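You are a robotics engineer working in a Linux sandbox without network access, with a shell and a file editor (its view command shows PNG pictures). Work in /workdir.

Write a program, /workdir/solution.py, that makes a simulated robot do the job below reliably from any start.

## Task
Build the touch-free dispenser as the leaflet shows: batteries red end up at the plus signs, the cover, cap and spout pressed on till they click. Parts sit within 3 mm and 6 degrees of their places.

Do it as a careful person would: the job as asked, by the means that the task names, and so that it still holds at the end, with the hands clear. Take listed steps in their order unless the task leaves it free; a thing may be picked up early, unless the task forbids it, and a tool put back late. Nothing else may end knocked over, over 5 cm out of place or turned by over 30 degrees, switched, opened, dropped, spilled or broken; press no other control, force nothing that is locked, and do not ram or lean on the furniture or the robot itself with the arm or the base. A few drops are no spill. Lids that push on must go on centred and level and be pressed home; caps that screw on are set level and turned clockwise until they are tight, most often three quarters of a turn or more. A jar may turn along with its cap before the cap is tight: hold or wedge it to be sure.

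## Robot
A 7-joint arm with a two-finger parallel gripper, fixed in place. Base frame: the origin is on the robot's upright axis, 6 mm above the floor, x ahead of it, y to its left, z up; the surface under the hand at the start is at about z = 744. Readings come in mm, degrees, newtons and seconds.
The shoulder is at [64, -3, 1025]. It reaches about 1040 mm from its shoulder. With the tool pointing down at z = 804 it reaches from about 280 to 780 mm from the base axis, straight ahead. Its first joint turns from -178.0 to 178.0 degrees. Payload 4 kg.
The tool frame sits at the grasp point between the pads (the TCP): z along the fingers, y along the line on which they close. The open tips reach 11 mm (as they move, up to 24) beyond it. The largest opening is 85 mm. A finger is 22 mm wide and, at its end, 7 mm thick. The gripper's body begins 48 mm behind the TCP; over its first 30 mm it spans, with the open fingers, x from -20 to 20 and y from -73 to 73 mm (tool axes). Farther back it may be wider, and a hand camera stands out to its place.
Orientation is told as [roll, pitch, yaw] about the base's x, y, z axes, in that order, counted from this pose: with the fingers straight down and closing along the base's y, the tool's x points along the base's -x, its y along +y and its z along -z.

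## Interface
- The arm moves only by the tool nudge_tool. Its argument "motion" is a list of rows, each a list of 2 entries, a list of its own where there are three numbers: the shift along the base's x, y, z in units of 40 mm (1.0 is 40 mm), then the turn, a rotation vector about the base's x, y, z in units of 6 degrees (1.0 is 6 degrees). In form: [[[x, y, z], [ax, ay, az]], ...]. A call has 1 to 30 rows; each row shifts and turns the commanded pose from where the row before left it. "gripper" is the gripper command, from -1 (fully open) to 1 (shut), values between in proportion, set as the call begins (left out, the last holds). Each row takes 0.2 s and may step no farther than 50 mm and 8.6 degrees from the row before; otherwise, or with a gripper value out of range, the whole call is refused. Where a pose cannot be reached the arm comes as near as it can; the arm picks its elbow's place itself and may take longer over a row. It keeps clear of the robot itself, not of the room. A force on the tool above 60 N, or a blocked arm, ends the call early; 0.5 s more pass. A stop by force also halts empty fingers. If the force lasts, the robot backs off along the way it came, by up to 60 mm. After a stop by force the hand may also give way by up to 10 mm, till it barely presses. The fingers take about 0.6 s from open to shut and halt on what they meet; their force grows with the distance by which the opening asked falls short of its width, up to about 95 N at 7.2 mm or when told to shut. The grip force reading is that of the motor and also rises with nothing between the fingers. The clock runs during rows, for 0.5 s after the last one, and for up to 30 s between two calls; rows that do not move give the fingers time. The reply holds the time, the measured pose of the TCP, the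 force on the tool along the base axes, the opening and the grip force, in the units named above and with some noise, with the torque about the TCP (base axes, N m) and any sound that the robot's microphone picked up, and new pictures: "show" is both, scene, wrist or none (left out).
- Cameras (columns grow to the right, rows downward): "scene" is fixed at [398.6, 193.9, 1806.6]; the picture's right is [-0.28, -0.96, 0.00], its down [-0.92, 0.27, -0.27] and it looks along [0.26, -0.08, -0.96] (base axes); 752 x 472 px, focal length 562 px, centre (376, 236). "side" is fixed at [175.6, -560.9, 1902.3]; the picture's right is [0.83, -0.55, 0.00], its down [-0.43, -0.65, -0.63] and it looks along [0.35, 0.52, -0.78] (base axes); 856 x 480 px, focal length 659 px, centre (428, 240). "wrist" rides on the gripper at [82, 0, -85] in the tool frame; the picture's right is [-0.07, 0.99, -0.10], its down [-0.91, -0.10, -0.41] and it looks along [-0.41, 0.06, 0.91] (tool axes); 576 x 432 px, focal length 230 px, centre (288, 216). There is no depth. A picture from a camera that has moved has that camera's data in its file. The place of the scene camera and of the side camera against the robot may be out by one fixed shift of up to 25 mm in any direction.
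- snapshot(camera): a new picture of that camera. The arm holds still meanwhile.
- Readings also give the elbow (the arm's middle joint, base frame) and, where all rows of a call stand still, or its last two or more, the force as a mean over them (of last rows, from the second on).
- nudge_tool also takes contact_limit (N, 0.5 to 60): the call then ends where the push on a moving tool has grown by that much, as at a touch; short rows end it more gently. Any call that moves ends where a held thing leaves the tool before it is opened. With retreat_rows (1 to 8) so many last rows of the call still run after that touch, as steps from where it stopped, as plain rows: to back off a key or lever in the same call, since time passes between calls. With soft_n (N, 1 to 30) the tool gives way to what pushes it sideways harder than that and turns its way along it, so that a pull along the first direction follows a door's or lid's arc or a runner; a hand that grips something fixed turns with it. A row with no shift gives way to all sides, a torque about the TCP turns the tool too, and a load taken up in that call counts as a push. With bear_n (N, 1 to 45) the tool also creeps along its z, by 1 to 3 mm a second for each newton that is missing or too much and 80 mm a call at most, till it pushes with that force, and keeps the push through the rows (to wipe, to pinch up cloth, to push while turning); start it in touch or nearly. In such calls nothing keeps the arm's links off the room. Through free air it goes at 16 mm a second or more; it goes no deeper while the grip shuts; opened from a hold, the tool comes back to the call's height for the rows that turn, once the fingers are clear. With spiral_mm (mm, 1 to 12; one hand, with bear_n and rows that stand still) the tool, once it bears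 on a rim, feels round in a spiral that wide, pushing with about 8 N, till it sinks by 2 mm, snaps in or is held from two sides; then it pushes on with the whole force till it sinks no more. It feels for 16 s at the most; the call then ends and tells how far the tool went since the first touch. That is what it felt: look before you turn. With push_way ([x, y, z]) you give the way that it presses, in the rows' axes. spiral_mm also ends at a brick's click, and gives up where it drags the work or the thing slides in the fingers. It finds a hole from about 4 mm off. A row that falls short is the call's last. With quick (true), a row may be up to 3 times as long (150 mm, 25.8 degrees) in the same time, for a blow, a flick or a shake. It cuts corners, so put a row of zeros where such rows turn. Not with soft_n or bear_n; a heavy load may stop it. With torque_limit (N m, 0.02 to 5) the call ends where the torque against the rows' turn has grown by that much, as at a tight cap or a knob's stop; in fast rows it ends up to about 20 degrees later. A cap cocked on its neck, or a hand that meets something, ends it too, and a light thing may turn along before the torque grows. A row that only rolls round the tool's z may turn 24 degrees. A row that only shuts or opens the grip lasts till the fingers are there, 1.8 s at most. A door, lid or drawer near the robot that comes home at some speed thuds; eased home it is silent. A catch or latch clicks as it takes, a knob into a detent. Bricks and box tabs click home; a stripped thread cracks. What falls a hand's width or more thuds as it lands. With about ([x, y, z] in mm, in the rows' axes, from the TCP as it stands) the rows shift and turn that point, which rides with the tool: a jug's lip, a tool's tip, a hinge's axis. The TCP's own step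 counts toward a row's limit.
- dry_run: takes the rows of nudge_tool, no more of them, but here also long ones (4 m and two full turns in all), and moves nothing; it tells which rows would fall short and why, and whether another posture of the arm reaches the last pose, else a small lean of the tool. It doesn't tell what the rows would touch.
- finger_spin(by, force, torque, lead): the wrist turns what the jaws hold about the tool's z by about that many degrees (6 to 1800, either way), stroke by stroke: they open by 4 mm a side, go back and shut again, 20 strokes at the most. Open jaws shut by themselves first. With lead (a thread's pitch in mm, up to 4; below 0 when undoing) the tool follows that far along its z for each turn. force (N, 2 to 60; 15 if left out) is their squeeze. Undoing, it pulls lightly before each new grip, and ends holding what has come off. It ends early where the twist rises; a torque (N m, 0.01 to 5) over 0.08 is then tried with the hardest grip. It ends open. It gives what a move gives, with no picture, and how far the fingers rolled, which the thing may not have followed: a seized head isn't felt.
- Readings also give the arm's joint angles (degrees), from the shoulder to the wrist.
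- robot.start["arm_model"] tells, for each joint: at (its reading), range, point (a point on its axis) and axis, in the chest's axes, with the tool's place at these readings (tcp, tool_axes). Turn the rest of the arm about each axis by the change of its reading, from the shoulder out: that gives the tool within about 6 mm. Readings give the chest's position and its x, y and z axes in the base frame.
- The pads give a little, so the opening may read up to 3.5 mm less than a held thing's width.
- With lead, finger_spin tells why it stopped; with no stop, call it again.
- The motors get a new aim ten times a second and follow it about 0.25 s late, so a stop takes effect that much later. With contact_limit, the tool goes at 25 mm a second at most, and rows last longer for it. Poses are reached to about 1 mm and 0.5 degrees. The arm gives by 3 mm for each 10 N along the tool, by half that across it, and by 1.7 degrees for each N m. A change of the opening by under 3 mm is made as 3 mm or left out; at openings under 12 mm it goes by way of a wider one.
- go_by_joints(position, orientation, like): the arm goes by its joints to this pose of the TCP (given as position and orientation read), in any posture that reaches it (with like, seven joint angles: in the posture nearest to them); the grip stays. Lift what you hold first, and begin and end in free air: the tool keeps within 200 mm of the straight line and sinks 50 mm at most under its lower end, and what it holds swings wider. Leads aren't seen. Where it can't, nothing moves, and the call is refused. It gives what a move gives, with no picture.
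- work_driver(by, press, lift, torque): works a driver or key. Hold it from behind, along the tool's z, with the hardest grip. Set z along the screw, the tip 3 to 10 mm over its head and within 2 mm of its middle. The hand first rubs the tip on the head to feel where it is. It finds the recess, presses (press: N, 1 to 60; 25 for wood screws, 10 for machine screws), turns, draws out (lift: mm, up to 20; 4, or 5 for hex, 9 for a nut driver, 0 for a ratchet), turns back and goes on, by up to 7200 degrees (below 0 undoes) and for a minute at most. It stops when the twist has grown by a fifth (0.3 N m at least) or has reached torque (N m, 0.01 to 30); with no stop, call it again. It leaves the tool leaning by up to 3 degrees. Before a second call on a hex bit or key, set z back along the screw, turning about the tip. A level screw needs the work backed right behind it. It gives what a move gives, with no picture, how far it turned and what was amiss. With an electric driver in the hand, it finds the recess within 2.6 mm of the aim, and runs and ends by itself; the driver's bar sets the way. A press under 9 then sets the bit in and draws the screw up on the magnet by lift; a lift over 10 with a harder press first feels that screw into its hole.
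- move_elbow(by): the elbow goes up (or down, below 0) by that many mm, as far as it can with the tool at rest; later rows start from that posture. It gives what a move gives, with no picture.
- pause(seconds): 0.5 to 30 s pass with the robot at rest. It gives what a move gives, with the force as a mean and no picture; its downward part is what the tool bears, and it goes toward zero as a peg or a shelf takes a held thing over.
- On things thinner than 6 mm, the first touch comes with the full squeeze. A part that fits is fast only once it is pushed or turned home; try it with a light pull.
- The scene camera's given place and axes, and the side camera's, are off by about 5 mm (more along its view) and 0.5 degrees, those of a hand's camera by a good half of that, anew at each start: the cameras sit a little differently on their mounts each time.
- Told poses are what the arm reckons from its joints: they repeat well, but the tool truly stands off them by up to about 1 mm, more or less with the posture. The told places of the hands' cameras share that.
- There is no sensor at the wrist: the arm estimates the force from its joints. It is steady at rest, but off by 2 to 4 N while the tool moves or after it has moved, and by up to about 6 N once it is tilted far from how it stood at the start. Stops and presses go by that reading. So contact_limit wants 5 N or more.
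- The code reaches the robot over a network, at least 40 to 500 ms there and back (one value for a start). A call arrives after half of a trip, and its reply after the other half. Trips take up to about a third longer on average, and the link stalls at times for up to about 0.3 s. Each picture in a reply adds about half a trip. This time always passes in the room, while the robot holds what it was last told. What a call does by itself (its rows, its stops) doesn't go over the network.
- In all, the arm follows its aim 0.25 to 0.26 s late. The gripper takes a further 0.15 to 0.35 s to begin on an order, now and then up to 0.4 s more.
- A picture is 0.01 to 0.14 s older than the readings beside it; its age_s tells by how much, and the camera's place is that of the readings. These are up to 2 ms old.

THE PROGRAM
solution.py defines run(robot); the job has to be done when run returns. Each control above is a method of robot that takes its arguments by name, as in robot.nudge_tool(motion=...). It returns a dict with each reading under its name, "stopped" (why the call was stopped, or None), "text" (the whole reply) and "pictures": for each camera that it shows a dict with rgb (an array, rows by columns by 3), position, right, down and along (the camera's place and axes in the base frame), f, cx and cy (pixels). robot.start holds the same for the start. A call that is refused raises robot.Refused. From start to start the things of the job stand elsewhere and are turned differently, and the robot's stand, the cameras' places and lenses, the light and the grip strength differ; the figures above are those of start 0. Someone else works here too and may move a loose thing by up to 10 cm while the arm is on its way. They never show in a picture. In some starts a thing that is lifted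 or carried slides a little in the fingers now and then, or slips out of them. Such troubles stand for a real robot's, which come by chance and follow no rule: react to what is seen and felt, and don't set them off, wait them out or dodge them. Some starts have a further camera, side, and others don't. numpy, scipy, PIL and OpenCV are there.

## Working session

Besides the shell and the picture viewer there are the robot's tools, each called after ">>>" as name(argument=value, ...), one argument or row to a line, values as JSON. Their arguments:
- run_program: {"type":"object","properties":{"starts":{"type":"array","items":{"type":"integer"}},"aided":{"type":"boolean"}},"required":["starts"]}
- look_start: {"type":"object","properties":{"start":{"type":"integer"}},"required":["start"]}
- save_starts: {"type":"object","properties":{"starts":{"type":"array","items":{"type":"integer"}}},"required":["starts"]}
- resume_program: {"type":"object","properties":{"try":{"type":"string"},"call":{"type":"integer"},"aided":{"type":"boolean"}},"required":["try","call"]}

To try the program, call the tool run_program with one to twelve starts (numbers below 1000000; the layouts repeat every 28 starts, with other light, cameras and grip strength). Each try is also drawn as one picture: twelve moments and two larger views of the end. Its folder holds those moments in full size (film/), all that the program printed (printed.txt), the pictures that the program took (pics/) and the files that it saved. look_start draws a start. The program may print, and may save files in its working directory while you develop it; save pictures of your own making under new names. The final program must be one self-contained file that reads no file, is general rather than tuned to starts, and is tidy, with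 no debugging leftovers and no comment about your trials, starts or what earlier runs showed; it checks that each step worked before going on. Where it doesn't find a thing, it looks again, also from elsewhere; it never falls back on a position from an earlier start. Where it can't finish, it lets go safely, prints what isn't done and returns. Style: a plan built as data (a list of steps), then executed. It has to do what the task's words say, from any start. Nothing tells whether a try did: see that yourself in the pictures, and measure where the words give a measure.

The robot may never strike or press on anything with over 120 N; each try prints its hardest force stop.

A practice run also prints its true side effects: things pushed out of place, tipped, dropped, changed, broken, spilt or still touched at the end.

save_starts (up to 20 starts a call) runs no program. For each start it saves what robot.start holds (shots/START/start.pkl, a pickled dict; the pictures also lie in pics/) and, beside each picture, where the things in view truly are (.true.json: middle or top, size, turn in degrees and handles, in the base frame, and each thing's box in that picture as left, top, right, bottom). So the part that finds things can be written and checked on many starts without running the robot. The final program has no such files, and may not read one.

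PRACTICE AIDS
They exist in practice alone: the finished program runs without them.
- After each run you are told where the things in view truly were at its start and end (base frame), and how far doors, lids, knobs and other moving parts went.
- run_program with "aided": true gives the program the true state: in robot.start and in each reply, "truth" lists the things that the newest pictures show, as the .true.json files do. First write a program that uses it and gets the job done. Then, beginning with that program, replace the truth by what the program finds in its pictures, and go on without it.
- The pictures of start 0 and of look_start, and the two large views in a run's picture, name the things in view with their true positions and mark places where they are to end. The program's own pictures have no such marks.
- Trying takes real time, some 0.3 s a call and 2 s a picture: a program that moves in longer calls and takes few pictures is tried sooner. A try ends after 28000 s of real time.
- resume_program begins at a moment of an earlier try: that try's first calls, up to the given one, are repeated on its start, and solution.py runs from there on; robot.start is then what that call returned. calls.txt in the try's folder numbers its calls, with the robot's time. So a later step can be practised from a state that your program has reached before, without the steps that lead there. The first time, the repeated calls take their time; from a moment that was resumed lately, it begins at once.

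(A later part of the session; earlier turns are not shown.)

>>> run_program(
  starts=[1,2,3,4,5,8,12,14],
  aided=true,
)

```text
start 1: the program ran to its end; ended at 67 s after 19 calls; force stops 0; side effects: none; picture: runs/011_start1/film.png
truly, at the start (base frame, mm): dispenser base middle [627.0, -96.0, 782.0], turned -75.0 degrees; battery middle [629.0, 256.0, 782.0], turned -12.0 degrees; battery middle [596.0, 236.0, 782.0], turned -89.0 degrees; battery middle [613.0, 188.0, 782.0], turned 71.0 degrees; battery middle [605.0, 153.0, 782.0], turned 100.0 degrees; drip grille middle [747.0, 118.0, 765.0], turned -106.0 degrees; pump cartridge middle [664.0, 128.0, 794.0], turned -27.0 degrees; soap tank middle [797.0, 201.0, 807.0], turned -139.0 degrees; tank strainer middle [571.0, 100.0, 776.0], turned -178.0 degrees; battery cover middle [683.0, 203.0, 763.0], turned -96.0 degrees; tank cap middle [665.0, 70.0, 770.0], turned -111.0 degrees; dispenser spout middle [742.0, 59.0, 791.0], turned -103.0 degrees; bottle cap middle [588.0, -445.0, 833.0], turned -145.0 degrees; jar lid middle [585.0, -318.0, 781.0], turned -47.0 degrees; travel jar middle [585.0, -318.0, 768.0], turned -47.0 degrees; medium travel bottle middle [588.0, -445.0, 795.0], turned -145.0 degrees
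truly, at the end (base frame, mm): dispenser base middle [627.0, -96.0, 782.0], turned -75.0 degrees; battery middle [629.0, 256.0, 782.0], turned -12.0 degrees; battery middle [596.0, 236.0, 782.0], turned -89.0 degrees; battery middle [613.0, 188.0, 782.0], turned 71.0 degrees; battery middle [605.0, 153.0, 782.0], turned 100.0 degrees; drip grille middle [747.0, 118.0, 765.0], turned -106.0 degrees; pump cartridge middle [664.0, 128.0, 794.0], turned -27.0 degrees; soap tank middle [797.0, 201.0, 807.0], turned -139.0 degrees; tank strainer middle [571.0, 100.0, 776.0], turned -178.0 degrees; battery cover middle [683.0, 203.0, 763.0], turned -96.0 degrees; tank cap middle [665.0, 70.0, 770.0], turned -111.0 degrees; dispenser spout middle [742.0, 59.0, 791.0], turned -103.0 degrees; dispenser parts tray middle [696.0, 155.0, 765.0], turned -103.0 degrees; white spray button middle [698.0, 329.0, 861.0], slid to -0.0 (shut 0.0, open 5.0); spray hood middle [698.0, 329.0, 857.0], turned 14.0 degrees; spray top middle [698.0, 329.0, 805.0], turned 14.0 degrees
truly, parts that move: white spray button slides from 0 (shut) to 5 (open) mm: -0 at the start, -0 to -0 on the way, -0 at the end; blue spray button slides from 0 (shut) to 5 (open) mm: -0 at the start, -0 to -0 on the way, -0 at the end

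start 2: the program ran to its end; ended at 65 s after 19 calls; force stops 0; side effects: none; picture: runs/011_start2/film.png
truly, at the start (base frame, mm): dispenser base middle [656.0, 0.0, 776.0], turned 45.0 degrees; battery middle [566.0, 338.0, 776.0], turned 170.0 degrees; battery middle [553.0, 300.0, 776.0], turned 145.0 degrees; battery middle [584.0, 274.0, 776.0], turned -7.0 degrees; battery middle [567.0, 241.0, 776.0], turned -117.0 degrees; drip grille middle [743.0, 290.0, 760.0], turned -161.0 degrees; pump cartridge middle [645.0, 247.0, 787.0], turned 177.0 degrees; soap tank middle [707.0, 360.0, 800.0], turned -48.0 degrees; tank strainer middle [588.0, 192.0, 771.0], turned 132.0 degrees; battery cover middle [637.0, 301.0, 758.0], turned -11.0 degrees; tank cap middle [665.0, 198.0, 764.0], turned -163.0 degrees; dispenser spout middle [749.0, 226.0, 785.0], turned -75.0 degrees; dispenser parts tray middle [667.0, 285.0, 760.0], turned -75.0 degrees
truly, at the end (base frame, mm): dispenser base middle [656.0, 0.0, 776.0], turned 45.0 degrees; battery middle [566.0, 338.0, 776.0], turned 170.0 degrees; battery middle [553.0, 300.0, 776.0], turned 145.0 degrees; battery middle [584.0, 274.0, 776.0], turned -7.0 degrees; battery middle [567.0, 241.0, 776.0], turned -117.0 degrees; drip grille middle [743.0, 290.0, 760.0], turned -161.0 degrees; pump cartridge middle [645.0, 247.0, 787.0], turned 177.0 degrees; soap tank middle [707.0, 360.0, 800.0], turned -48.0 degrees; tank strainer middle [588.0, 192.0, 771.0], turned 132.0 degrees; battery cover middle [637.0, 301.0, 758.0], turned -11.0 degrees; tank cap middle [665.0, 198.0, 764.0], turned -163.0 degrees; dispenser spout middle [749.0, 226.0, 785.0], turned -75.0 degrees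; dispenser parts tray middle [667.0, 285.0, 760.0], turned -75.0 degrees; white spray button middle [760.0, 495.0, 857.0], slid to -0.0 (shut 0.0, open 5.0); spray hood middle [760.0, 495.0, 853.0], turned -40.0 degrees; spray top middle [760.0, 495.0, 800.0], turned -40.0 degrees
truly, parts that move: white spray button slides from 0 (shut) to 5 (open) mm: -0 at the start, -0 to -0 on the way, -0 at the end; blue spray button slides from 0 (shut) to 5 (open) mm: -0 at the start, -0 to -0 on the way, -0 at the end

start 3: the program ran to its end; ended at 65 s after 19 calls; force stops 0; side effects: none; picture: runs/011_start3/film.png
truly, at the start (base frame, mm): dispenser base middle [156.0, -599.0, 784.0], turned -130.0 degrees; battery middle [467.0, -417.0, 784.0], turned 116.0 degrees; battery middle [429.0, -455.0, 784.0], turned -32.0 degrees; battery middle [405.0, -477.0, 784.0], turned -89.0 degrees; battery middle [381.0, -498.0, 784.0], turned -157.0 degrees; drip grille middle [465.0, -593.0, 768.0], turned -145.0 degrees; pump cartridge middle [419.0, -555.0, 795.0], turned -119.0 degrees; soap tank middle [541.0, -554.0, 807.0], turned 22.0 degrees; tank strainer middle [333.0, -522.0, 779.0], turned 24.0 degrees; battery cover middle [472.0, -488.0, 767.0], turned 35.0 degrees; tank cap middle [376.0, -591.0, 773.0], turned 161.0 degrees; dispenser spout middle [433.0, -642.0, 792.0], turned -139.0 degrees; dispenser parts tray middle [450.0, -545.0, 769.0], turned -139.0 degrees; white spray button middle [595.0, -444.0, 865.0], slid to -0.0 (shut 0.0, open 5.0); spray hood middle [595.0, -444.0, 862.0], turned -16.0 degrees; spray top middle [595.0, -444.0, 809.0], turned -16.0 degrees
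truly, at the end (base frame, mm): dispenser base middle [156.0, -599.0, 784.0], turned -130.0 degrees; battery middle [467.0, -417.0, 784.0], turned 116.0 degrees; battery middle [429.0, -455.0, 784.0], turned -32.0 degrees; battery middle [405.0, -477.0, 784.0], turned -89.0 degrees; battery middle [381.0, -498.0, 784.0], turned -157.0 degrees; drip grille middle [465.0, -593.0, 768.0], turned -145.0 degrees; pump cartridge middle [419.0, -555.0, 795.0], turned -119.0 degrees; soap tank middle [541.0, -554.0, 807.0], turned 22.0 degrees; tank strainer middle [333.0, -522.0, 779.0], turned 24.0 degrees; battery cover middle [472.0, -488.0, 767.0], turned 35.0 degrees; tank cap middle [376.0, -591.0, 773.0], turned 161.0 degrees; dispenser spout middle [433.0, -642.0, 792.0], turned -139.0 degrees; dispenser parts tray middle [450.0, -545.0, 769.0], turned -139.0 degrees; white spray button middle [595.0, -444.0, 865.0], slid to -0.0 (shut 0.0, open 5.0); spray hood middle [595.0, -444.0, 862.0], turned -16.0 degrees; blue spray button middle [634.0, -493.0, 880.0], slid to -0.0 (shut 0.0, open 5.0)
truly, parts that move: white spray button slides from 0 (shut) to 5 (open) mm: -0 at the start, -0 to -0 on the way, -0 at the end; blue spray button slides from 0 (shut) to 5 (open) mm: -0 at the start, -0 to -0 on the way, -0 at the end

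start 4: the program ran to its end; ended at 65 s after 19 calls; force stops 0; side effects: none; picture: runs/011_start4/film.png
truly, at the start (base frame, mm): dispenser base middle [625.0, -252.0, 776.0], turned -78.0 degrees; battery middle [657.0, 44.0, 776.0], turned -16.0 degrees; battery middle [659.0, 11.0, 776.0], turned 90.0 degrees; battery middle [661.0, -22.0, 776.0], turned -155.0 degrees; battery middle [664.0, -55.0, 776.0], turned -129.0 degrees; drip grille middle [815.0, -37.0, 760.0], turned -61.0 degrees; pump cartridge middle [704.0, -45.0, 787.0], turned -111.0 degrees; soap tank middle [792.0, 35.0, 799.0], turned 124.0 degrees; tank strainer middle [651.0, -115.0, 771.0], turned -2.0 degrees; battery cover middle [732.0, 22.0, 759.0], turned -58.0 degrees; tank cap middle [715.0, -110.0, 764.0], turned 27.0 degrees; dispenser spout middle [812.0, -100.0, 784.0], turned -86.0 degrees; white spray button middle [727.0, 155.0, 857.0], slid to -0.0 (shut 0.0, open 5.0); spray hood middle [727.0, 155.0, 853.0], turned 7.0 degrees; spray top middle [727.0, 155.0, 801.0], turned 7.0 degrees; slim spray bottle middle [727.0, 155.0, 793.0], turned 7.0 degrees
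truly, at the end (base frame, mm): dispenser base middle [625.0, -252.0, 776.0], turned -78.0 degrees; battery middle [657.0, 44.0, 776.0], turned -16.0 degrees; battery middle [659.0, 11.0, 776.0], turned 90.0 degrees; battery middle [661.0, -22.0, 776.0], turned -155.0 degrees; battery middle [664.0, -55.0, 776.0], turned -129.0 degrees; drip grille middle [815.0, -37.0, 760.0], turned -61.0 degrees; pump cartridge middle [704.0, -45.0, 787.0], turned -111.0 degrees; soap tank middle [792.0, 35.0, 799.0], turned 124.0 degrees; tank strainer middle [651.0, -115.0, 771.0], turned -2.0 degrees; battery cover middle [732.0, 22.0, 759.0], turned -58.0 degrees; tank cap middle [715.0, -110.0, 764.0], turned 27.0 degrees; dispenser spout middle [812.0, -100.0, 784.0], turned -86.0 degrees; dispenser parts tray middle [744.0, -28.0, 760.0], turned -86.0 degrees; white spray button middle [727.0, 155.0, 857.0], slid to -0.0 (shut 0.0, open 5.0); spray hood middle [727.0, 155.0, 853.0], turned 7.0 degrees; blue spray button middle [806.0, 146.0, 872.0], slid to -0.0 (shut 0.0, open 5.0)
truly, parts that move: white spray button slides from 0 (shut) to 5 (open) mm: -0 at the start, -0 to -0 on the way, -0 at the end; blue spray button slides from 0 (shut) to 5 (open) mm: -0 at the start, -0 to -0 on the way, -0 at the end

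start 5: the program ran to its end; ended at 63 s after 19 calls; force stops 0; side effects: none; picture: runs/011_start5/film.png
truly, at the start (base frame, mm): dispenser base middle [670.0, 39.0, 769.0], turned -17.0 degrees; battery middle [574.0, 384.0, 769.0], turned -24.0 degrees; battery middle [571.0, 351.0, 769.0], turned 125.0 degrees; battery middle [567.0, 318.0, 769.0], turned 92.0 degrees; battery middle [564.0, 285.0, 769.0], turned -105.0 degrees; drip grille middle [717.0, 285.0, 753.0], turned -108.0 degrees; pump cartridge middle [613.0, 282.0, 780.0], turned 168.0 degrees; soap tank middle [705.0, 357.0, 793.0], turned 179.0 degrees; tank strainer middle [541.0, 250.0, 764.0], turned 146.0 degrees; battery cover middle [610.0, 350.0, 752.0], turned 84.0 degrees; tank cap middle [605.0, 218.0, 758.0], turned -147.0 degrees; dispenser spout middle [702.0, 214.0, 778.0], turned -96.0 degrees; bottle cap middle [589.0, -275.0, 822.0], turned -77.0 degrees; medium travel bottle middle [589.0, -275.0, 784.0], turned -77.0 degrees; jar lid middle [583.0, -154.0, 770.0], turned -48.0 degrees; bottle cap middle [694.0, -273.0, 822.0], turned -70.0 degrees
truly, at the end (base frame, mm): dispenser base middle [670.0, 39.0, 769.0], turned -17.0 degrees; battery middle [574.0, 384.0, 769.0], turned -24.0 degrees; battery middle [571.0, 351.0, 769.0], turned 125.0 degrees; battery middle [567.0, 318.0, 769.0], turned 92.0 degrees; battery middle [564.0, 285.0, 769.0], turned -105.0 degrees; drip grille middle [717.0, 285.0, 753.0], turned -108.0 degrees; pump cartridge middle [613.0, 282.0, 780.0], turned 168.0 degrees; soap tank middle [705.0, 357.0, 793.0], turned 179.0 degrees; tank strainer middle [541.0, 250.0, 764.0], turned 146.0 degrees; battery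 cover middle [610.0, 350.0, 752.0], turned 84.0 degrees; tank cap middle [605.0, 218.0, 758.0], turned -147.0 degrees; dispenser spout middle [702.0, 214.0, 778.0], turned -96.0 degrees; dispenser parts tray middle [648.0, 298.0, 754.0], turned -96.0 degrees; white spray button middle [700.0, 516.0, 850.0], slid to -0.0 (shut 0.0, open 5.0); spray hood middle [700.0, 516.0, 847.0], turned -19.0 degrees; spray top middle [700.0, 516.0, 794.0], turned -19.0 degrees
truly, parts that move: white spray button slides from 0 (shut) to 5 (open) mm: -0 at the start, -0 to -0 on the way, -0 at the end; blue spray button slides from 0 (shut) to 5 (open) mm: -0 at the start, -0 to -0 on the way, -0 at the end

start 8: the program ran to its end; ended at 67 s after 19 calls; force stops 0; side effects: none; picture: runs/011_start8/film.png
truly, at the start (base frame, mm): dispenser base middle [44.0, -546.0, 781.0], turned 162.0 degrees; battery middle [292.0, -534.0, 781.0], turned -15.0 degrees; battery middle [271.0, -570.0, 781.0], turned -91.0 degrees; battery middle [238.0, -585.0, 781.0], turned 154.0 degrees; battery middle [206.0, -599.0, 781.0], turned -166.0 degrees; drip grille middle [279.0, -755.0, 763.0], turned -33.0 degrees; pump cartridge middle [215.0, -646.0, 793.0], turned -90.0 degrees; soap tank middle [351.0, -696.0, 806.0], turned -44.0 degrees; tank strainer middle [146.0, -631.0, 775.0], turned -120.0 degrees; battery cover middle [288.0, -633.0, 762.0], turned 44.0 degrees; tank cap middle [167.0, -690.0, 768.0], turned 86.0 degrees; dispenser spout middle [213.0, -768.0, 790.0], turned -156.0 degrees; jar lid middle [-174.0, -568.0, 779.0], turned -96.0 degrees; travel jar middle [-174.0, -568.0, 766.0], turned -96.0 degrees; bottle cap middle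 [-295.0, -639.0, 831.0], turned -152.0 degrees; sponge middle [-192.0, -648.0, 766.0]
truly, at the end (base frame, mm): dispenser base middle [44.0, -546.0, 781.0], turned 162.0 degrees; battery middle [292.0, -534.0, 781.0], turned -15.0 degrees; battery middle [271.0, -570.0, 781.0], turned -91.0 degrees; battery middle [238.0, -585.0, 781.0], turned 154.0 degrees; battery middle [206.0, -599.0, 781.0], turned -166.0 degrees; drip grille middle [279.0, -755.0, 763.0], turned -33.0 degrees; pump cartridge middle [215.0, -646.0, 793.0], turned -90.0 degrees; soap tank middle [351.0, -696.0, 806.0], turned -44.0 degrees; tank strainer middle [146.0, -631.0, 775.0], turned -120.0 degrees; battery cover middle [288.0, -633.0, 762.0], turned 44.0 degrees; tank cap middle [167.0, -690.0, 768.0], turned 86.0 degrees; dispenser spout middle [213.0, -768.0, 790.0], turned -156.0 degrees; dispenser parts tray middle [263.0, -672.0, 764.0], turned -156.0 degrees; white spray button middle [477.0, -731.0, 859.0], slid to -0.0 (shut 0.0, open 5.0); spray top middle [477.0, -731.0, 803.0], turned -121.0 degrees; blue spray button middle [458.0, -804.0, 874.0], slid to -0.0 (shut 0.0, open 5.0)
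truly, parts that move: white spray button slides from 0 (shut) to 5 (open) mm: -0 at the start, -0 to -0 on the way, -0 at the end; blue spray button slides from 0 (shut) to 5 (open) mm: -0 at the start, -0 to -0 on the way, -0 at the end

start 12: the program ran to its end; ended at 65 s after 19 calls; force stops 0; side effects: none; picture: runs/011_start12/film.png
truly, at the start (base frame, mm): dispenser base middle [639.0, 129.0, 789.0], turned -95.0 degrees; battery middle [508.0, 419.0, 789.0], turned 23.0 degrees; battery middle [513.0, 384.0, 789.0], turned 68.0 degrees; battery middle [519.0, 348.0, 789.0], turned 103.0 degrees; battery middle [524.0, 312.0, 789.0], turned 81.0 degrees; drip grille middle [674.0, 345.0, 771.0], turned 156.0 degrees; pump cartridge middle [585.0, 326.0, 801.0], turned 71.0 degrees; soap tank middle [674.0, 440.0, 815.0], turned -164.0 degrees; tank strainer middle [537.0, 244.0, 783.0], turned -175.0 degrees; battery cover middle [588.0, 409.0, 770.0], turned 158.0 degrees; tank cap middle [596.0, 271.0, 776.0], turned 118.0 degrees; dispenser spout middle [690.0, 275.0, 798.0], turned -81.0 degrees; jar lid middle [594.0, -114.0, 787.0], turned 31.0 degrees; bottle cap middle [611.0, -228.0, 839.0], turned -95.0 degrees; travel jar middle [594.0, -114.0, 774.0], turned 31.0 degrees; medium travel bottle middle [611.0, -228.0, 801.0], turned -95.0 degrees
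truly, at the end (base frame, mm): dispenser base middle [639.0, 129.0, 789.0], turned -95.0 degrees; battery middle [508.0, 419.0, 789.0], turned 23.0 degrees; battery middle [513.0, 384.0, 789.0], turned 68.0 degrees; battery middle [519.0, 348.0, 789.0], turned 103.0 degrees; battery middle [524.0, 312.0, 789.0], turned 81.0 degrees; drip grille middle [674.0, 345.0, 771.0], turned 156.0 degrees; pump cartridge middle [585.0, 326.0, 801.0], turned 71.0 degrees; soap tank middle [674.0, 440.0, 815.0], turned -164.0 degrees; tank strainer middle [537.0, 244.0, 783.0], turned -175.0 degrees; battery cover middle [588.0, 409.0, 770.0], turned 158.0 degrees; tank cap middle [596.0, 271.0, 776.0], turned 118.0 degrees; dispenser spout middle [690.0, 275.0, 798.0], turned -81.0 degrees; dispenser parts tray middle [610.0, 349.0, 772.0], turned -81.0 degrees; white spray button middle [709.0, 541.0, 867.0], slid to -0.0 (shut 0.0, open 5.0); spray hood middle [709.0, 541.0, 864.0], turned 8.0 degrees; spray top middle [709.0, 541.0, 811.0], turned 8.0 degrees
truly, parts that move: white spray button slides from 0 (shut) to 5 (open) mm: -0 at the start, -0 to -0 on the way, -0 at the end; blue spray button slides from 0 (shut) to 5 (open) mm: -0 at the start, -0 to -0 on the way, -0 at the end

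start 14: the program ran to its end; ended at 72 s after 19 calls; force stops 0; side effects: none; picture: runs/011_start14/film.png
truly, at the start (base frame, mm): dispenser base middle [678.0, 115.0, 784.0], turned -96.0 degrees; battery middle [546.0, 450.0, 784.0], turned -28.0 degrees; battery middle [572.0, 413.0, 784.0], turned -147.0 degrees; battery middle [571.0, 378.0, 785.0], turned -105.0 degrees; battery middle [571.0, 343.0, 785.0], turned -10.0 degrees; drip grille middle [715.0, 338.0, 767.0], turned 6.0 degrees; pump cartridge middle [616.0, 330.0, 796.0], turned 89.0 degrees; soap tank middle [740.0, 425.0, 810.0], turned -121.0 degrees; tank strainer middle [550.0, 296.0, 779.0], turned -54.0 degrees; battery cover middle [637.0, 395.0, 766.0], turned -156.0 degrees; tank cap middle [644.0, 282.0, 772.0], turned -96.0 degrees; dispenser spout middle [726.0, 280.0, 793.0], turned -91.0 degrees; bottle cap middle [669.0, -185.0, 835.0], turned -81.0 degrees; jar lid middle [652.0, -78.0, 783.0], turned 58.0 degrees; travel jar middle [652.0, -78.0, 770.0], turned 58.0 degrees; medium travel bottle middle [669.0, -185.0, 797.0], turned -81.0 degrees
truly, at the end (base frame, mm): dispenser base middle [678.0, 115.0, 784.0], turned -96.0 degrees; battery middle [546.0, 450.0, 784.0], turned -28.0 degrees; battery middle [572.0, 413.0, 784.0], turned -147.0 degrees; battery middle [571.0, 378.0, 785.0], turned -105.0 degrees; battery middle [571.0, 343.0, 785.0], turned -10.0 degrees; drip grille middle [715.0, 338.0, 767.0], turned 6.0 degrees; pump cartridge middle [616.0, 330.0, 796.0], turned 89.0 degrees; soap tank middle [740.0, 425.0, 810.0], turned -121.0 degrees; tank strainer middle [550.0, 296.0, 779.0], turned -54.0 degrees; battery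 cover middle [637.0, 395.0, 766.0], turned -156.0 degrees; tank cap middle [644.0, 282.0, 772.0], turned -96.0 degrees; dispenser spout middle [726.0, 280.0, 793.0], turned -91.0 degrees; dispenser parts tray middle [660.0, 364.0, 768.0], turned -91.0 degrees; white spray button middle [670.0, 586.0, 863.0], slid to -0.0 (shut 0.0, open 5.0); spray hood middle [670.0, 586.0, 860.0], turned 0.0 degrees; blue spray button middle [735.0, 579.0, 878.0], slid to -0.0 (shut 0.0, open 5.0)
truly, parts that move: white spray button slides from 0 (shut) to 5 (open) mm: -0 at the start, -0 to -0 on the way, -0 at the end; blue spray button slides from 0 (shut) to 5 (open) mm: -0 at the start, -0 to -0 on the way, -0 at the end
```

```bash
cd /workdir && ls -la . src dev && wc -l src/*.py && cat src/10_geometry.py src/20_shapes.py src/25_things.py
```

```text
.:
total 68
drwxr-xr-x  9 agent agent  4096 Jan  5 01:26 .
drwxr-xr-x 22 root  root   4096 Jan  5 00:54 ..
drwxr-xr-x  2 agent agent  4096 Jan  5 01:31 dev
drwxr-xr-x  2 agent agent  4096 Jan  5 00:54 pics
drwxr-xr-x 17 agent agent  4096 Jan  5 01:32 runs
drwxr-xr-x 50 agent agent  4096 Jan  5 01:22 shots
-rw-r--r--  1 agent agent 31507 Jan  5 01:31 solution.py
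drwxr-xr-x  2 agent agent  4096 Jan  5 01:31 src
drwxr-xr-x  3 agent agent  4096 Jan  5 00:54 start0
drwxr-xr-x  2 agent agent  4096 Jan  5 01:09 v

dev:
total 72
drwxr-xr-x 2 agent agent 4096 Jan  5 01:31 .
drwxr-xr-x 9 agent agent 4096 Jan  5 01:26 ..
-rw-r--r-- 1 agent agent 2827 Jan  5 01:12 base.py
-rw-r--r-- 1 agent agent  687 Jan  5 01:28 e1.py
-rw-r--r-- 1 agent agent 3021 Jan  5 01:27 lib.py
-rw-r--r-- 1 agent agent  642 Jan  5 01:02 m1.py
-rw-r--r-- 1 agent agent  527 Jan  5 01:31 m10.py
-rw-r--r-- 1 agent agent  785 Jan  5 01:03 m2.py
-rw-r--r-- 1 agent agent  255 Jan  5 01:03 m3.py
-rw-r--r-- 1 agent agent  368 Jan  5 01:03 m4.py
-rw-r--r-- 1 agent agent  191 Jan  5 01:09 m5.py
-rw-r--r-- 1 agent agent 3197 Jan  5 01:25 m6.py
-rw-r--r-- 1 agent agent  915 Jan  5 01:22 m7.py
-rw-r--r-- 1 agent agent 2511 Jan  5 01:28 m8.py
-rw-r--r-- 1 agent agent 2634 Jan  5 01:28 m9.py
-rw-r--r-- 1 agent agent  617 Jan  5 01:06 mont.py
-rw-r--r-- 1 agent agent 1444 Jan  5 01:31 survey.py
-rw-r--r-- 1 agent agent 1436 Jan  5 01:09 util.py

src:
total 48
drwxr-xr-x 2 agent agent 4096 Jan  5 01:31 .
drwxr-xr-x 9 agent agent 4096 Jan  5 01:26 ..
-rw-r--r-- 1 agent agent 7050 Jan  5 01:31 10_geometry.py
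-rw-r--r-- 1 agent agent 1306 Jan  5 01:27 20_shapes.py
-rw-r--r-- 1 agent agent 2083 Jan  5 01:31 25_things.py
-rw-r--r-- 1 agent agent 6786 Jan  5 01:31 30_edges.py
-rw-r--r-- 1 agent agent 6078 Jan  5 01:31 35_find.py
-rw-r--r-- 1 agent agent 6760 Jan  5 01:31 40_arm.py
  180 src/10_geometry.py
   28 src/20_shapes.py
   32 src/25_things.py
  137 src/30_edges.py
  123 src/35_find.py
  136 src/40_arm.py
  636 total
"""Builds the touch-free dispenser in the order of its leaflet.

The parts are found by fitting their known shapes to the edges in the wrist
camera's pictures. Lengths are in mm, angles in degrees, forces in N; a pose is
a 4 x 4 matrix in the robot's base frame unless its name says otherwise.
"""
import itertools
from collections import namedtuple

import cv2
import numpy as np
from scipy.spatial.transform import Rotation


# ------------------------------------------------------------------ geometry

def shift(x=0.0, y=0.0, z=0.0):
    pose = np.eye(4)
    pose[:3, 3] = x, y, z
    return pose


def turn(x=0.0, y=0.0, z=0.0):
    """The pose of a rotation vector."""
    pose = np.eye(4)
    pose[:3, :3] = cv2.Rodrigues(np.radians([float(x), float(y), float(z)]))[0]
    return pose


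def upright(x, y, z, yaw=0.0):
    return shift(x, y, z) @ turn(z=yaw)


def inverse(pose):
    back = np.eye(4)
    back[:3, :3] = pose[:3, :3].T
    back[:3, 3] = -pose[:3, :3].T @ pose[:3, 3]
    return back


def moved(pose, points):
    return np.asarray(points, float) @ pose[:3, :3].T + pose[:3, 3]


def placed(pose, point):
    """The same attitude at another point."""
    return shift(*(np.asarray(point) - pose[:3, 3])) @ pose


def about(point, rotation):
    """A rotation about a point."""
    return shift(*point) @ rotation @ shift(*-np.asarray(point))


def rotation_between(start, end):
    return Rotation.from_matrix(end[:3, :3] @ start[:3, :3].T).as_rotvec(degrees=True)


def norm(vector):
    return np.linalg.norm(vector, axis=-1)


def unit(vector):
    return vector / np.maximum(norm(vector), 1e-9)[..., None]


def wrap(angle, period=360.0):
    return (angle + period / 2) % period - period / 2


def heading(vector):
    return np.degrees(np.arctan2(vector[1], vector[0]))


def angle_between(one, other):
    return np.degrees(np.arccos(np.clip(np.dot(one, other), -1, 1)))


def outline(width, depth, radius):
    """The corners of a rounded rectangle, counter-clockwise."""
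    steps = 8 if min(width, depth) <= 2 * radius + 1e-6 else 4
    corners = []
    for quarter, signs in enumerate([(1, 1), (-1, 1), (-1, -1), (1, -1)]):
        angles = (quarter + np.linspace(0, 1, steps + 1)) * np.pi / 2
        centre = np.maximum([width / 2 - radius, depth / 2 - radius], 1e-3) * signs
        corners.append(centre + max(radius, 1e-2) * np.c_[np.cos(angles), np.sin(angles)])
    return np.vstack(corners)


def edge_samples(starts, ends, one_face, other_face):
    """Rows of point, direction, the two faces' normals and length along the given edges."""
    lengths = norm(ends - starts)
    counts = np.ceil(lengths / 2.5 - 0.04).astype(int)
    edge = np.repeat(np.arange(len(counts)), counts)
    along = np.concatenate([(np.arange(count) + 0.5) / max(count, 1) for count in counts])
    points = starts[edge] + along[:, None] * (ends - starts)[edge]
    return np.c_[points, unit(ends - starts)[edge], one_face[edge], other_face[edge],
                 lengths[edge] / counts[edge]]


def mark(width, depth, radius, z, x=0.0, y=0.0):
    """The edge samples of an opening or a label in a top face."""
    ring = outline(width, depth, radius) + (x, y)
    ring = np.c_[ring, np.full(len(ring), z)]
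    up = np.tile([0.0, 0.0, 1.0], (len(ring), 1))
    return edge_samples(ring, np.roll(ring, -1, 0), up, 0 * up)


class Solid:
    """A box with rounded corners, or a cylinder, whose two rims may be rounded too."""

    def __init__(self, width, depth, radius, low, high, x=0.0, y=0.0, top=0.0, foot=0.0, paint=None):
        arc = np.radians([0, 30, 60, 90])
        rings = [(foot - foot * np.sin(a), low + foot - foot * np.cos(a)) for a in (arc if foot else [0])]
        rings += [(top - top * np.cos(a), high - top + top * np.sin(a)) for a in (arc if top else [0])]
        here = np.array([np.insert(outline(width - 2 * inset, depth - 2 * inset, radius - inset) + (x, y), 2, z, 1)
                         for inset, z in rings])
        onward = np.roll(here, -1, 1)
        sides = unit(np.cross(unit(onward - here)[1:] + unit(onward - here)[:-1], here[1:] - here[:-1]))
        up = np.tile([0.0, 0.0, 1.0], (1, here.shape[1], 1))
        faces = np.concatenate([-up, sides, up])
        edges = [(here, onward, faces[:-1], faces[1:]), (here[:-1], here[1:], sides, np.roll(sides, 1, 1))]
        self.edges = np.vstack([edge_samples(*(part.reshape(-1, 3) for part in kind)) for kind in edges])
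        self.normals = np.unique(faces.reshape(-1, 3).round(3), axis=0)
        self.offsets = (here.reshape(-1, 3) @ self.normals.T).max(0)
        self.centre = np.array([x, y, (low + high) / 2])
        self.half = np.array([width, depth, high - low]) / 2
        self.radius, self.paint, self.corners = radius, paint, here.reshape(-1, 3)

    def distance(self, points):
        """How far the points lie outside; negative inside."""
        over = np.abs(points - self.centre) - self.half
        flat = over[..., :2] + self.radius
        side = norm(np.maximum(flat, 0)) + np.minimum(flat.max(-1), 0) - self.radius
        both = np.stack([side, over[..., 2]], -1)
        return norm(np.maximum(both, 0)) + np.minimum(both.max(-1), 0)

    def hides(self, points, eye, margin):
        """Which of the points it hides from the eye, when grown by the margin."""
        rays = eye - points
        near = norm(np.cross(unit(rays), self.centre - eye)) < norm(self.half) + abs(margin)
        room = self.offsets + margin - points[near] @ self.normals.T
        rate = rays[near] @ self.normals.T + 1e-9
        enter = np.where(rate < 0, room / rate, 0).max(1, initial=0)
        leave = np.where(rate > 0, room / rate, 1).min(1, initial=1)
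        near[near] = enter < leave
        return near


def rod(diameter, low, high, **more):
    return Solid(diameter, diameter, diameter / 2, low, high, **more)


def ring(diameter, z, x=0.0, y=0.0):
    return mark(diameter, diameter, diameter / 2, z, x, y)


class Shape:
    """A thing made of solids, with marks on their tops."""

    def __init__(self, solids, marks=()):
        self.solids = solids
        self.edges = np.vstack([solid.edges for solid in solids] + list(marks))
        self.corners = np.vstack([solid.corners for solid in solids])
        self.height = self.corners[:, 2].max()

    def distance(self, points):
        return np.min([solid.distance(points) for solid in self.solids], 0)

    def hides(self, points, eye, margin):
        return np.any([solid.hides(points, eye, margin) for solid in self.solids], 0)

    def edges_seen_from(self, eye):
        """The samples of its silhouette, sharp edges and marks that an eye sees."""
        rays = eye - self.edges[:, :3]
        one, other = self.edges[:, 6:9], self.edges[:, 9:12]
        sees_one, sees_other = (rays * one).sum(1) > 0, (rays * other).sum(1) > 0
        sharp = (one * other).sum(1) < 0.5
        edges = self.edges[(sees_one != sees_other) | (sharp & sees_one)]
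        return edges[~self.hides(edges[:, :3] + 0.3 * unit(edges[:, 6:9] + edges[:, 9:12]), eye, 0.0)]


# ------------------------------------------------------------------ the hand

FULLY_OPEN = 85.0
DOWN = turn(y=180)


def tip_reach(gap):
    """How far the fingertips stand beyond the TCP; they swing forward as they shut."""
    return np.sqrt(57.5 ** 2 - (gap / 2 - 5.5) ** 2) - 33.1


def hand_shape(gap, made={}):
    gap = round(gap)
    if gap not in made:
        tip, half = tip_reach(gap), gap / 2
        solids = [Solid(40, 90, 6, -105, -50), rod(78, -150, -103), rod(92, -300, -150),
                  Solid(36, 32, 2, -122, -90, x=88), Solid(28, 32, 2, -126, -86, x=-45),
                  Solid(50, 100, 10, -175, -145, x=55)]
        finger = [(22, half, half + 7, tip - 38, tip), (16, half + 7, half + 13.5, tip - 44, tip - 6),
                  (28, half, half + 16, tip - 56, tip - 38), (28, half + 8, half + 31, tip - 58, tip - 44),
                  (28, 0, min(half + 41, 74), tip - 68, tip - 54), (28, 0, min(half + 53, 74), tip - 80, tip - 66),
                  (28, 0, min(half + 64, 74), -96, tip - 78), (39, 0, half * 0.7 + 18, -86, tip - 62)]
        solids += [Solid(width, outer - inner, 0.5, low, high, y=side * (inner + outer) / 2)
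                   for width, inner, outer, low, high in finger for side in (1, -1)]
        made[gap] = Shape(solids)
    return made[gap]


# ---------------------------------------------------------------- the things

# Nominal sizes; the whole kit is larger or smaller by one factor, which is measured.
# The base's y runs from its drip tray to its batteries.
DECK, PLINTH, TRAY_FLOOR = 58.0, 14.4, 4.0
WELLS, WELL_Y, SIGN_Y = (-27.0, -9.0, 9.0, 27.0), 53.1, 39.1
TANK_Y, PUMP_Y, GRILLE_Y = 5.1, -44.9, -103.9

BASE = Shape(
    [Solid(90.3, 140.3, 11, PLINTH, DECK), Solid(91.5, 210.7, 11.6, 0, PLINTH, y=-34.4, paint="dark")],
    [ring(15, DECK, x, WELL_Y) for x in WELLS] + [mark(13.1, 8.9, 0, DECK, x, SIGN_Y) for x in WELLS]
    + [mark(57.2, 51.1, 0, DECK, y=TANK_Y), mark(33.1, 29.1, 0, DECK, y=PUMP_Y),
       mark(57.3, 53.2, 0, PLINTH, y=GRILLE_Y)])
TRAY = Shape([Solid(230, 250, 12, 0, TRAY_FLOOR), Solid(132, 30, 4.5, TRAY_FLOOR, 26, x=-29, y=-85)],
             [mark(230.3, 250.4, 12, 11.5)])
TRAY_RIM = Shape([Solid(230, 4, 0, 0, 12, y=y) for y in (-123, 123)]
                 + [Solid(4, 250, 0, 0, 12, x=x) for x in (-113, 113)])
RED_UP = Shape([rod(13.9, 0, 37, foot=0.7, paint="green"), rod(13.9, 37, 49.2, paint="red"), rod(5.2, 49.2, 50.5)])
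RED_DOWN = Shape([rod(5.2, 0, 1.3), rod(13.9, 1.3, 13.5, paint="red"), rod(13.9, 13.5, 48, paint="green"),
                  rod(13.9, 48, 50.2)])
COVER = Shape([Solid(79.8, 22.9, 4.3, 0, 14.4, top=1.5, paint="dark")])
PUMP = Shape([Solid(31.7, 27.8, 2.6, 0, 59.8, top=2.3, foot=2.3, paint="orange"),
              Solid(5.6, 8, 0.8, 0, 58.6, y=-14, top=0.8), rod(10, 59.8, 73, top=0.8, paint="white")])
GRILLE = Shape([Solid(56, 52, 4.5, 0, 16.7)], [mark(4.1, 35.8, 0, 16.7, x) for x in (-18, -9, 0, 9, 18)])
TANK = Shape([Solid(56, 50, 7.5, 0, 83), Solid(56, 49.8, 7, 83, 85.5, top=0.8, paint="blue"), rod(36.4, 85.5, 98.8)],
             [ring(31, 98.8)])
STRAINER = Shape([rod(28.6, 0, 30, foot=3.5), rod(35.4, 30, 31.5, paint="white"), rod(28.8, 31.5, 39.8)],
                 [ring(23.4, 39.8)])
CAP = Shape([rod(42.3, 0, 27, top=1.0, paint="blue")])
SPOUT = Shape([rod(21.8, 0, 70, top=1.5), Solid(16.4, 64, 3, 56.3, 69.3, y=-36, top=3, foot=3)])
```

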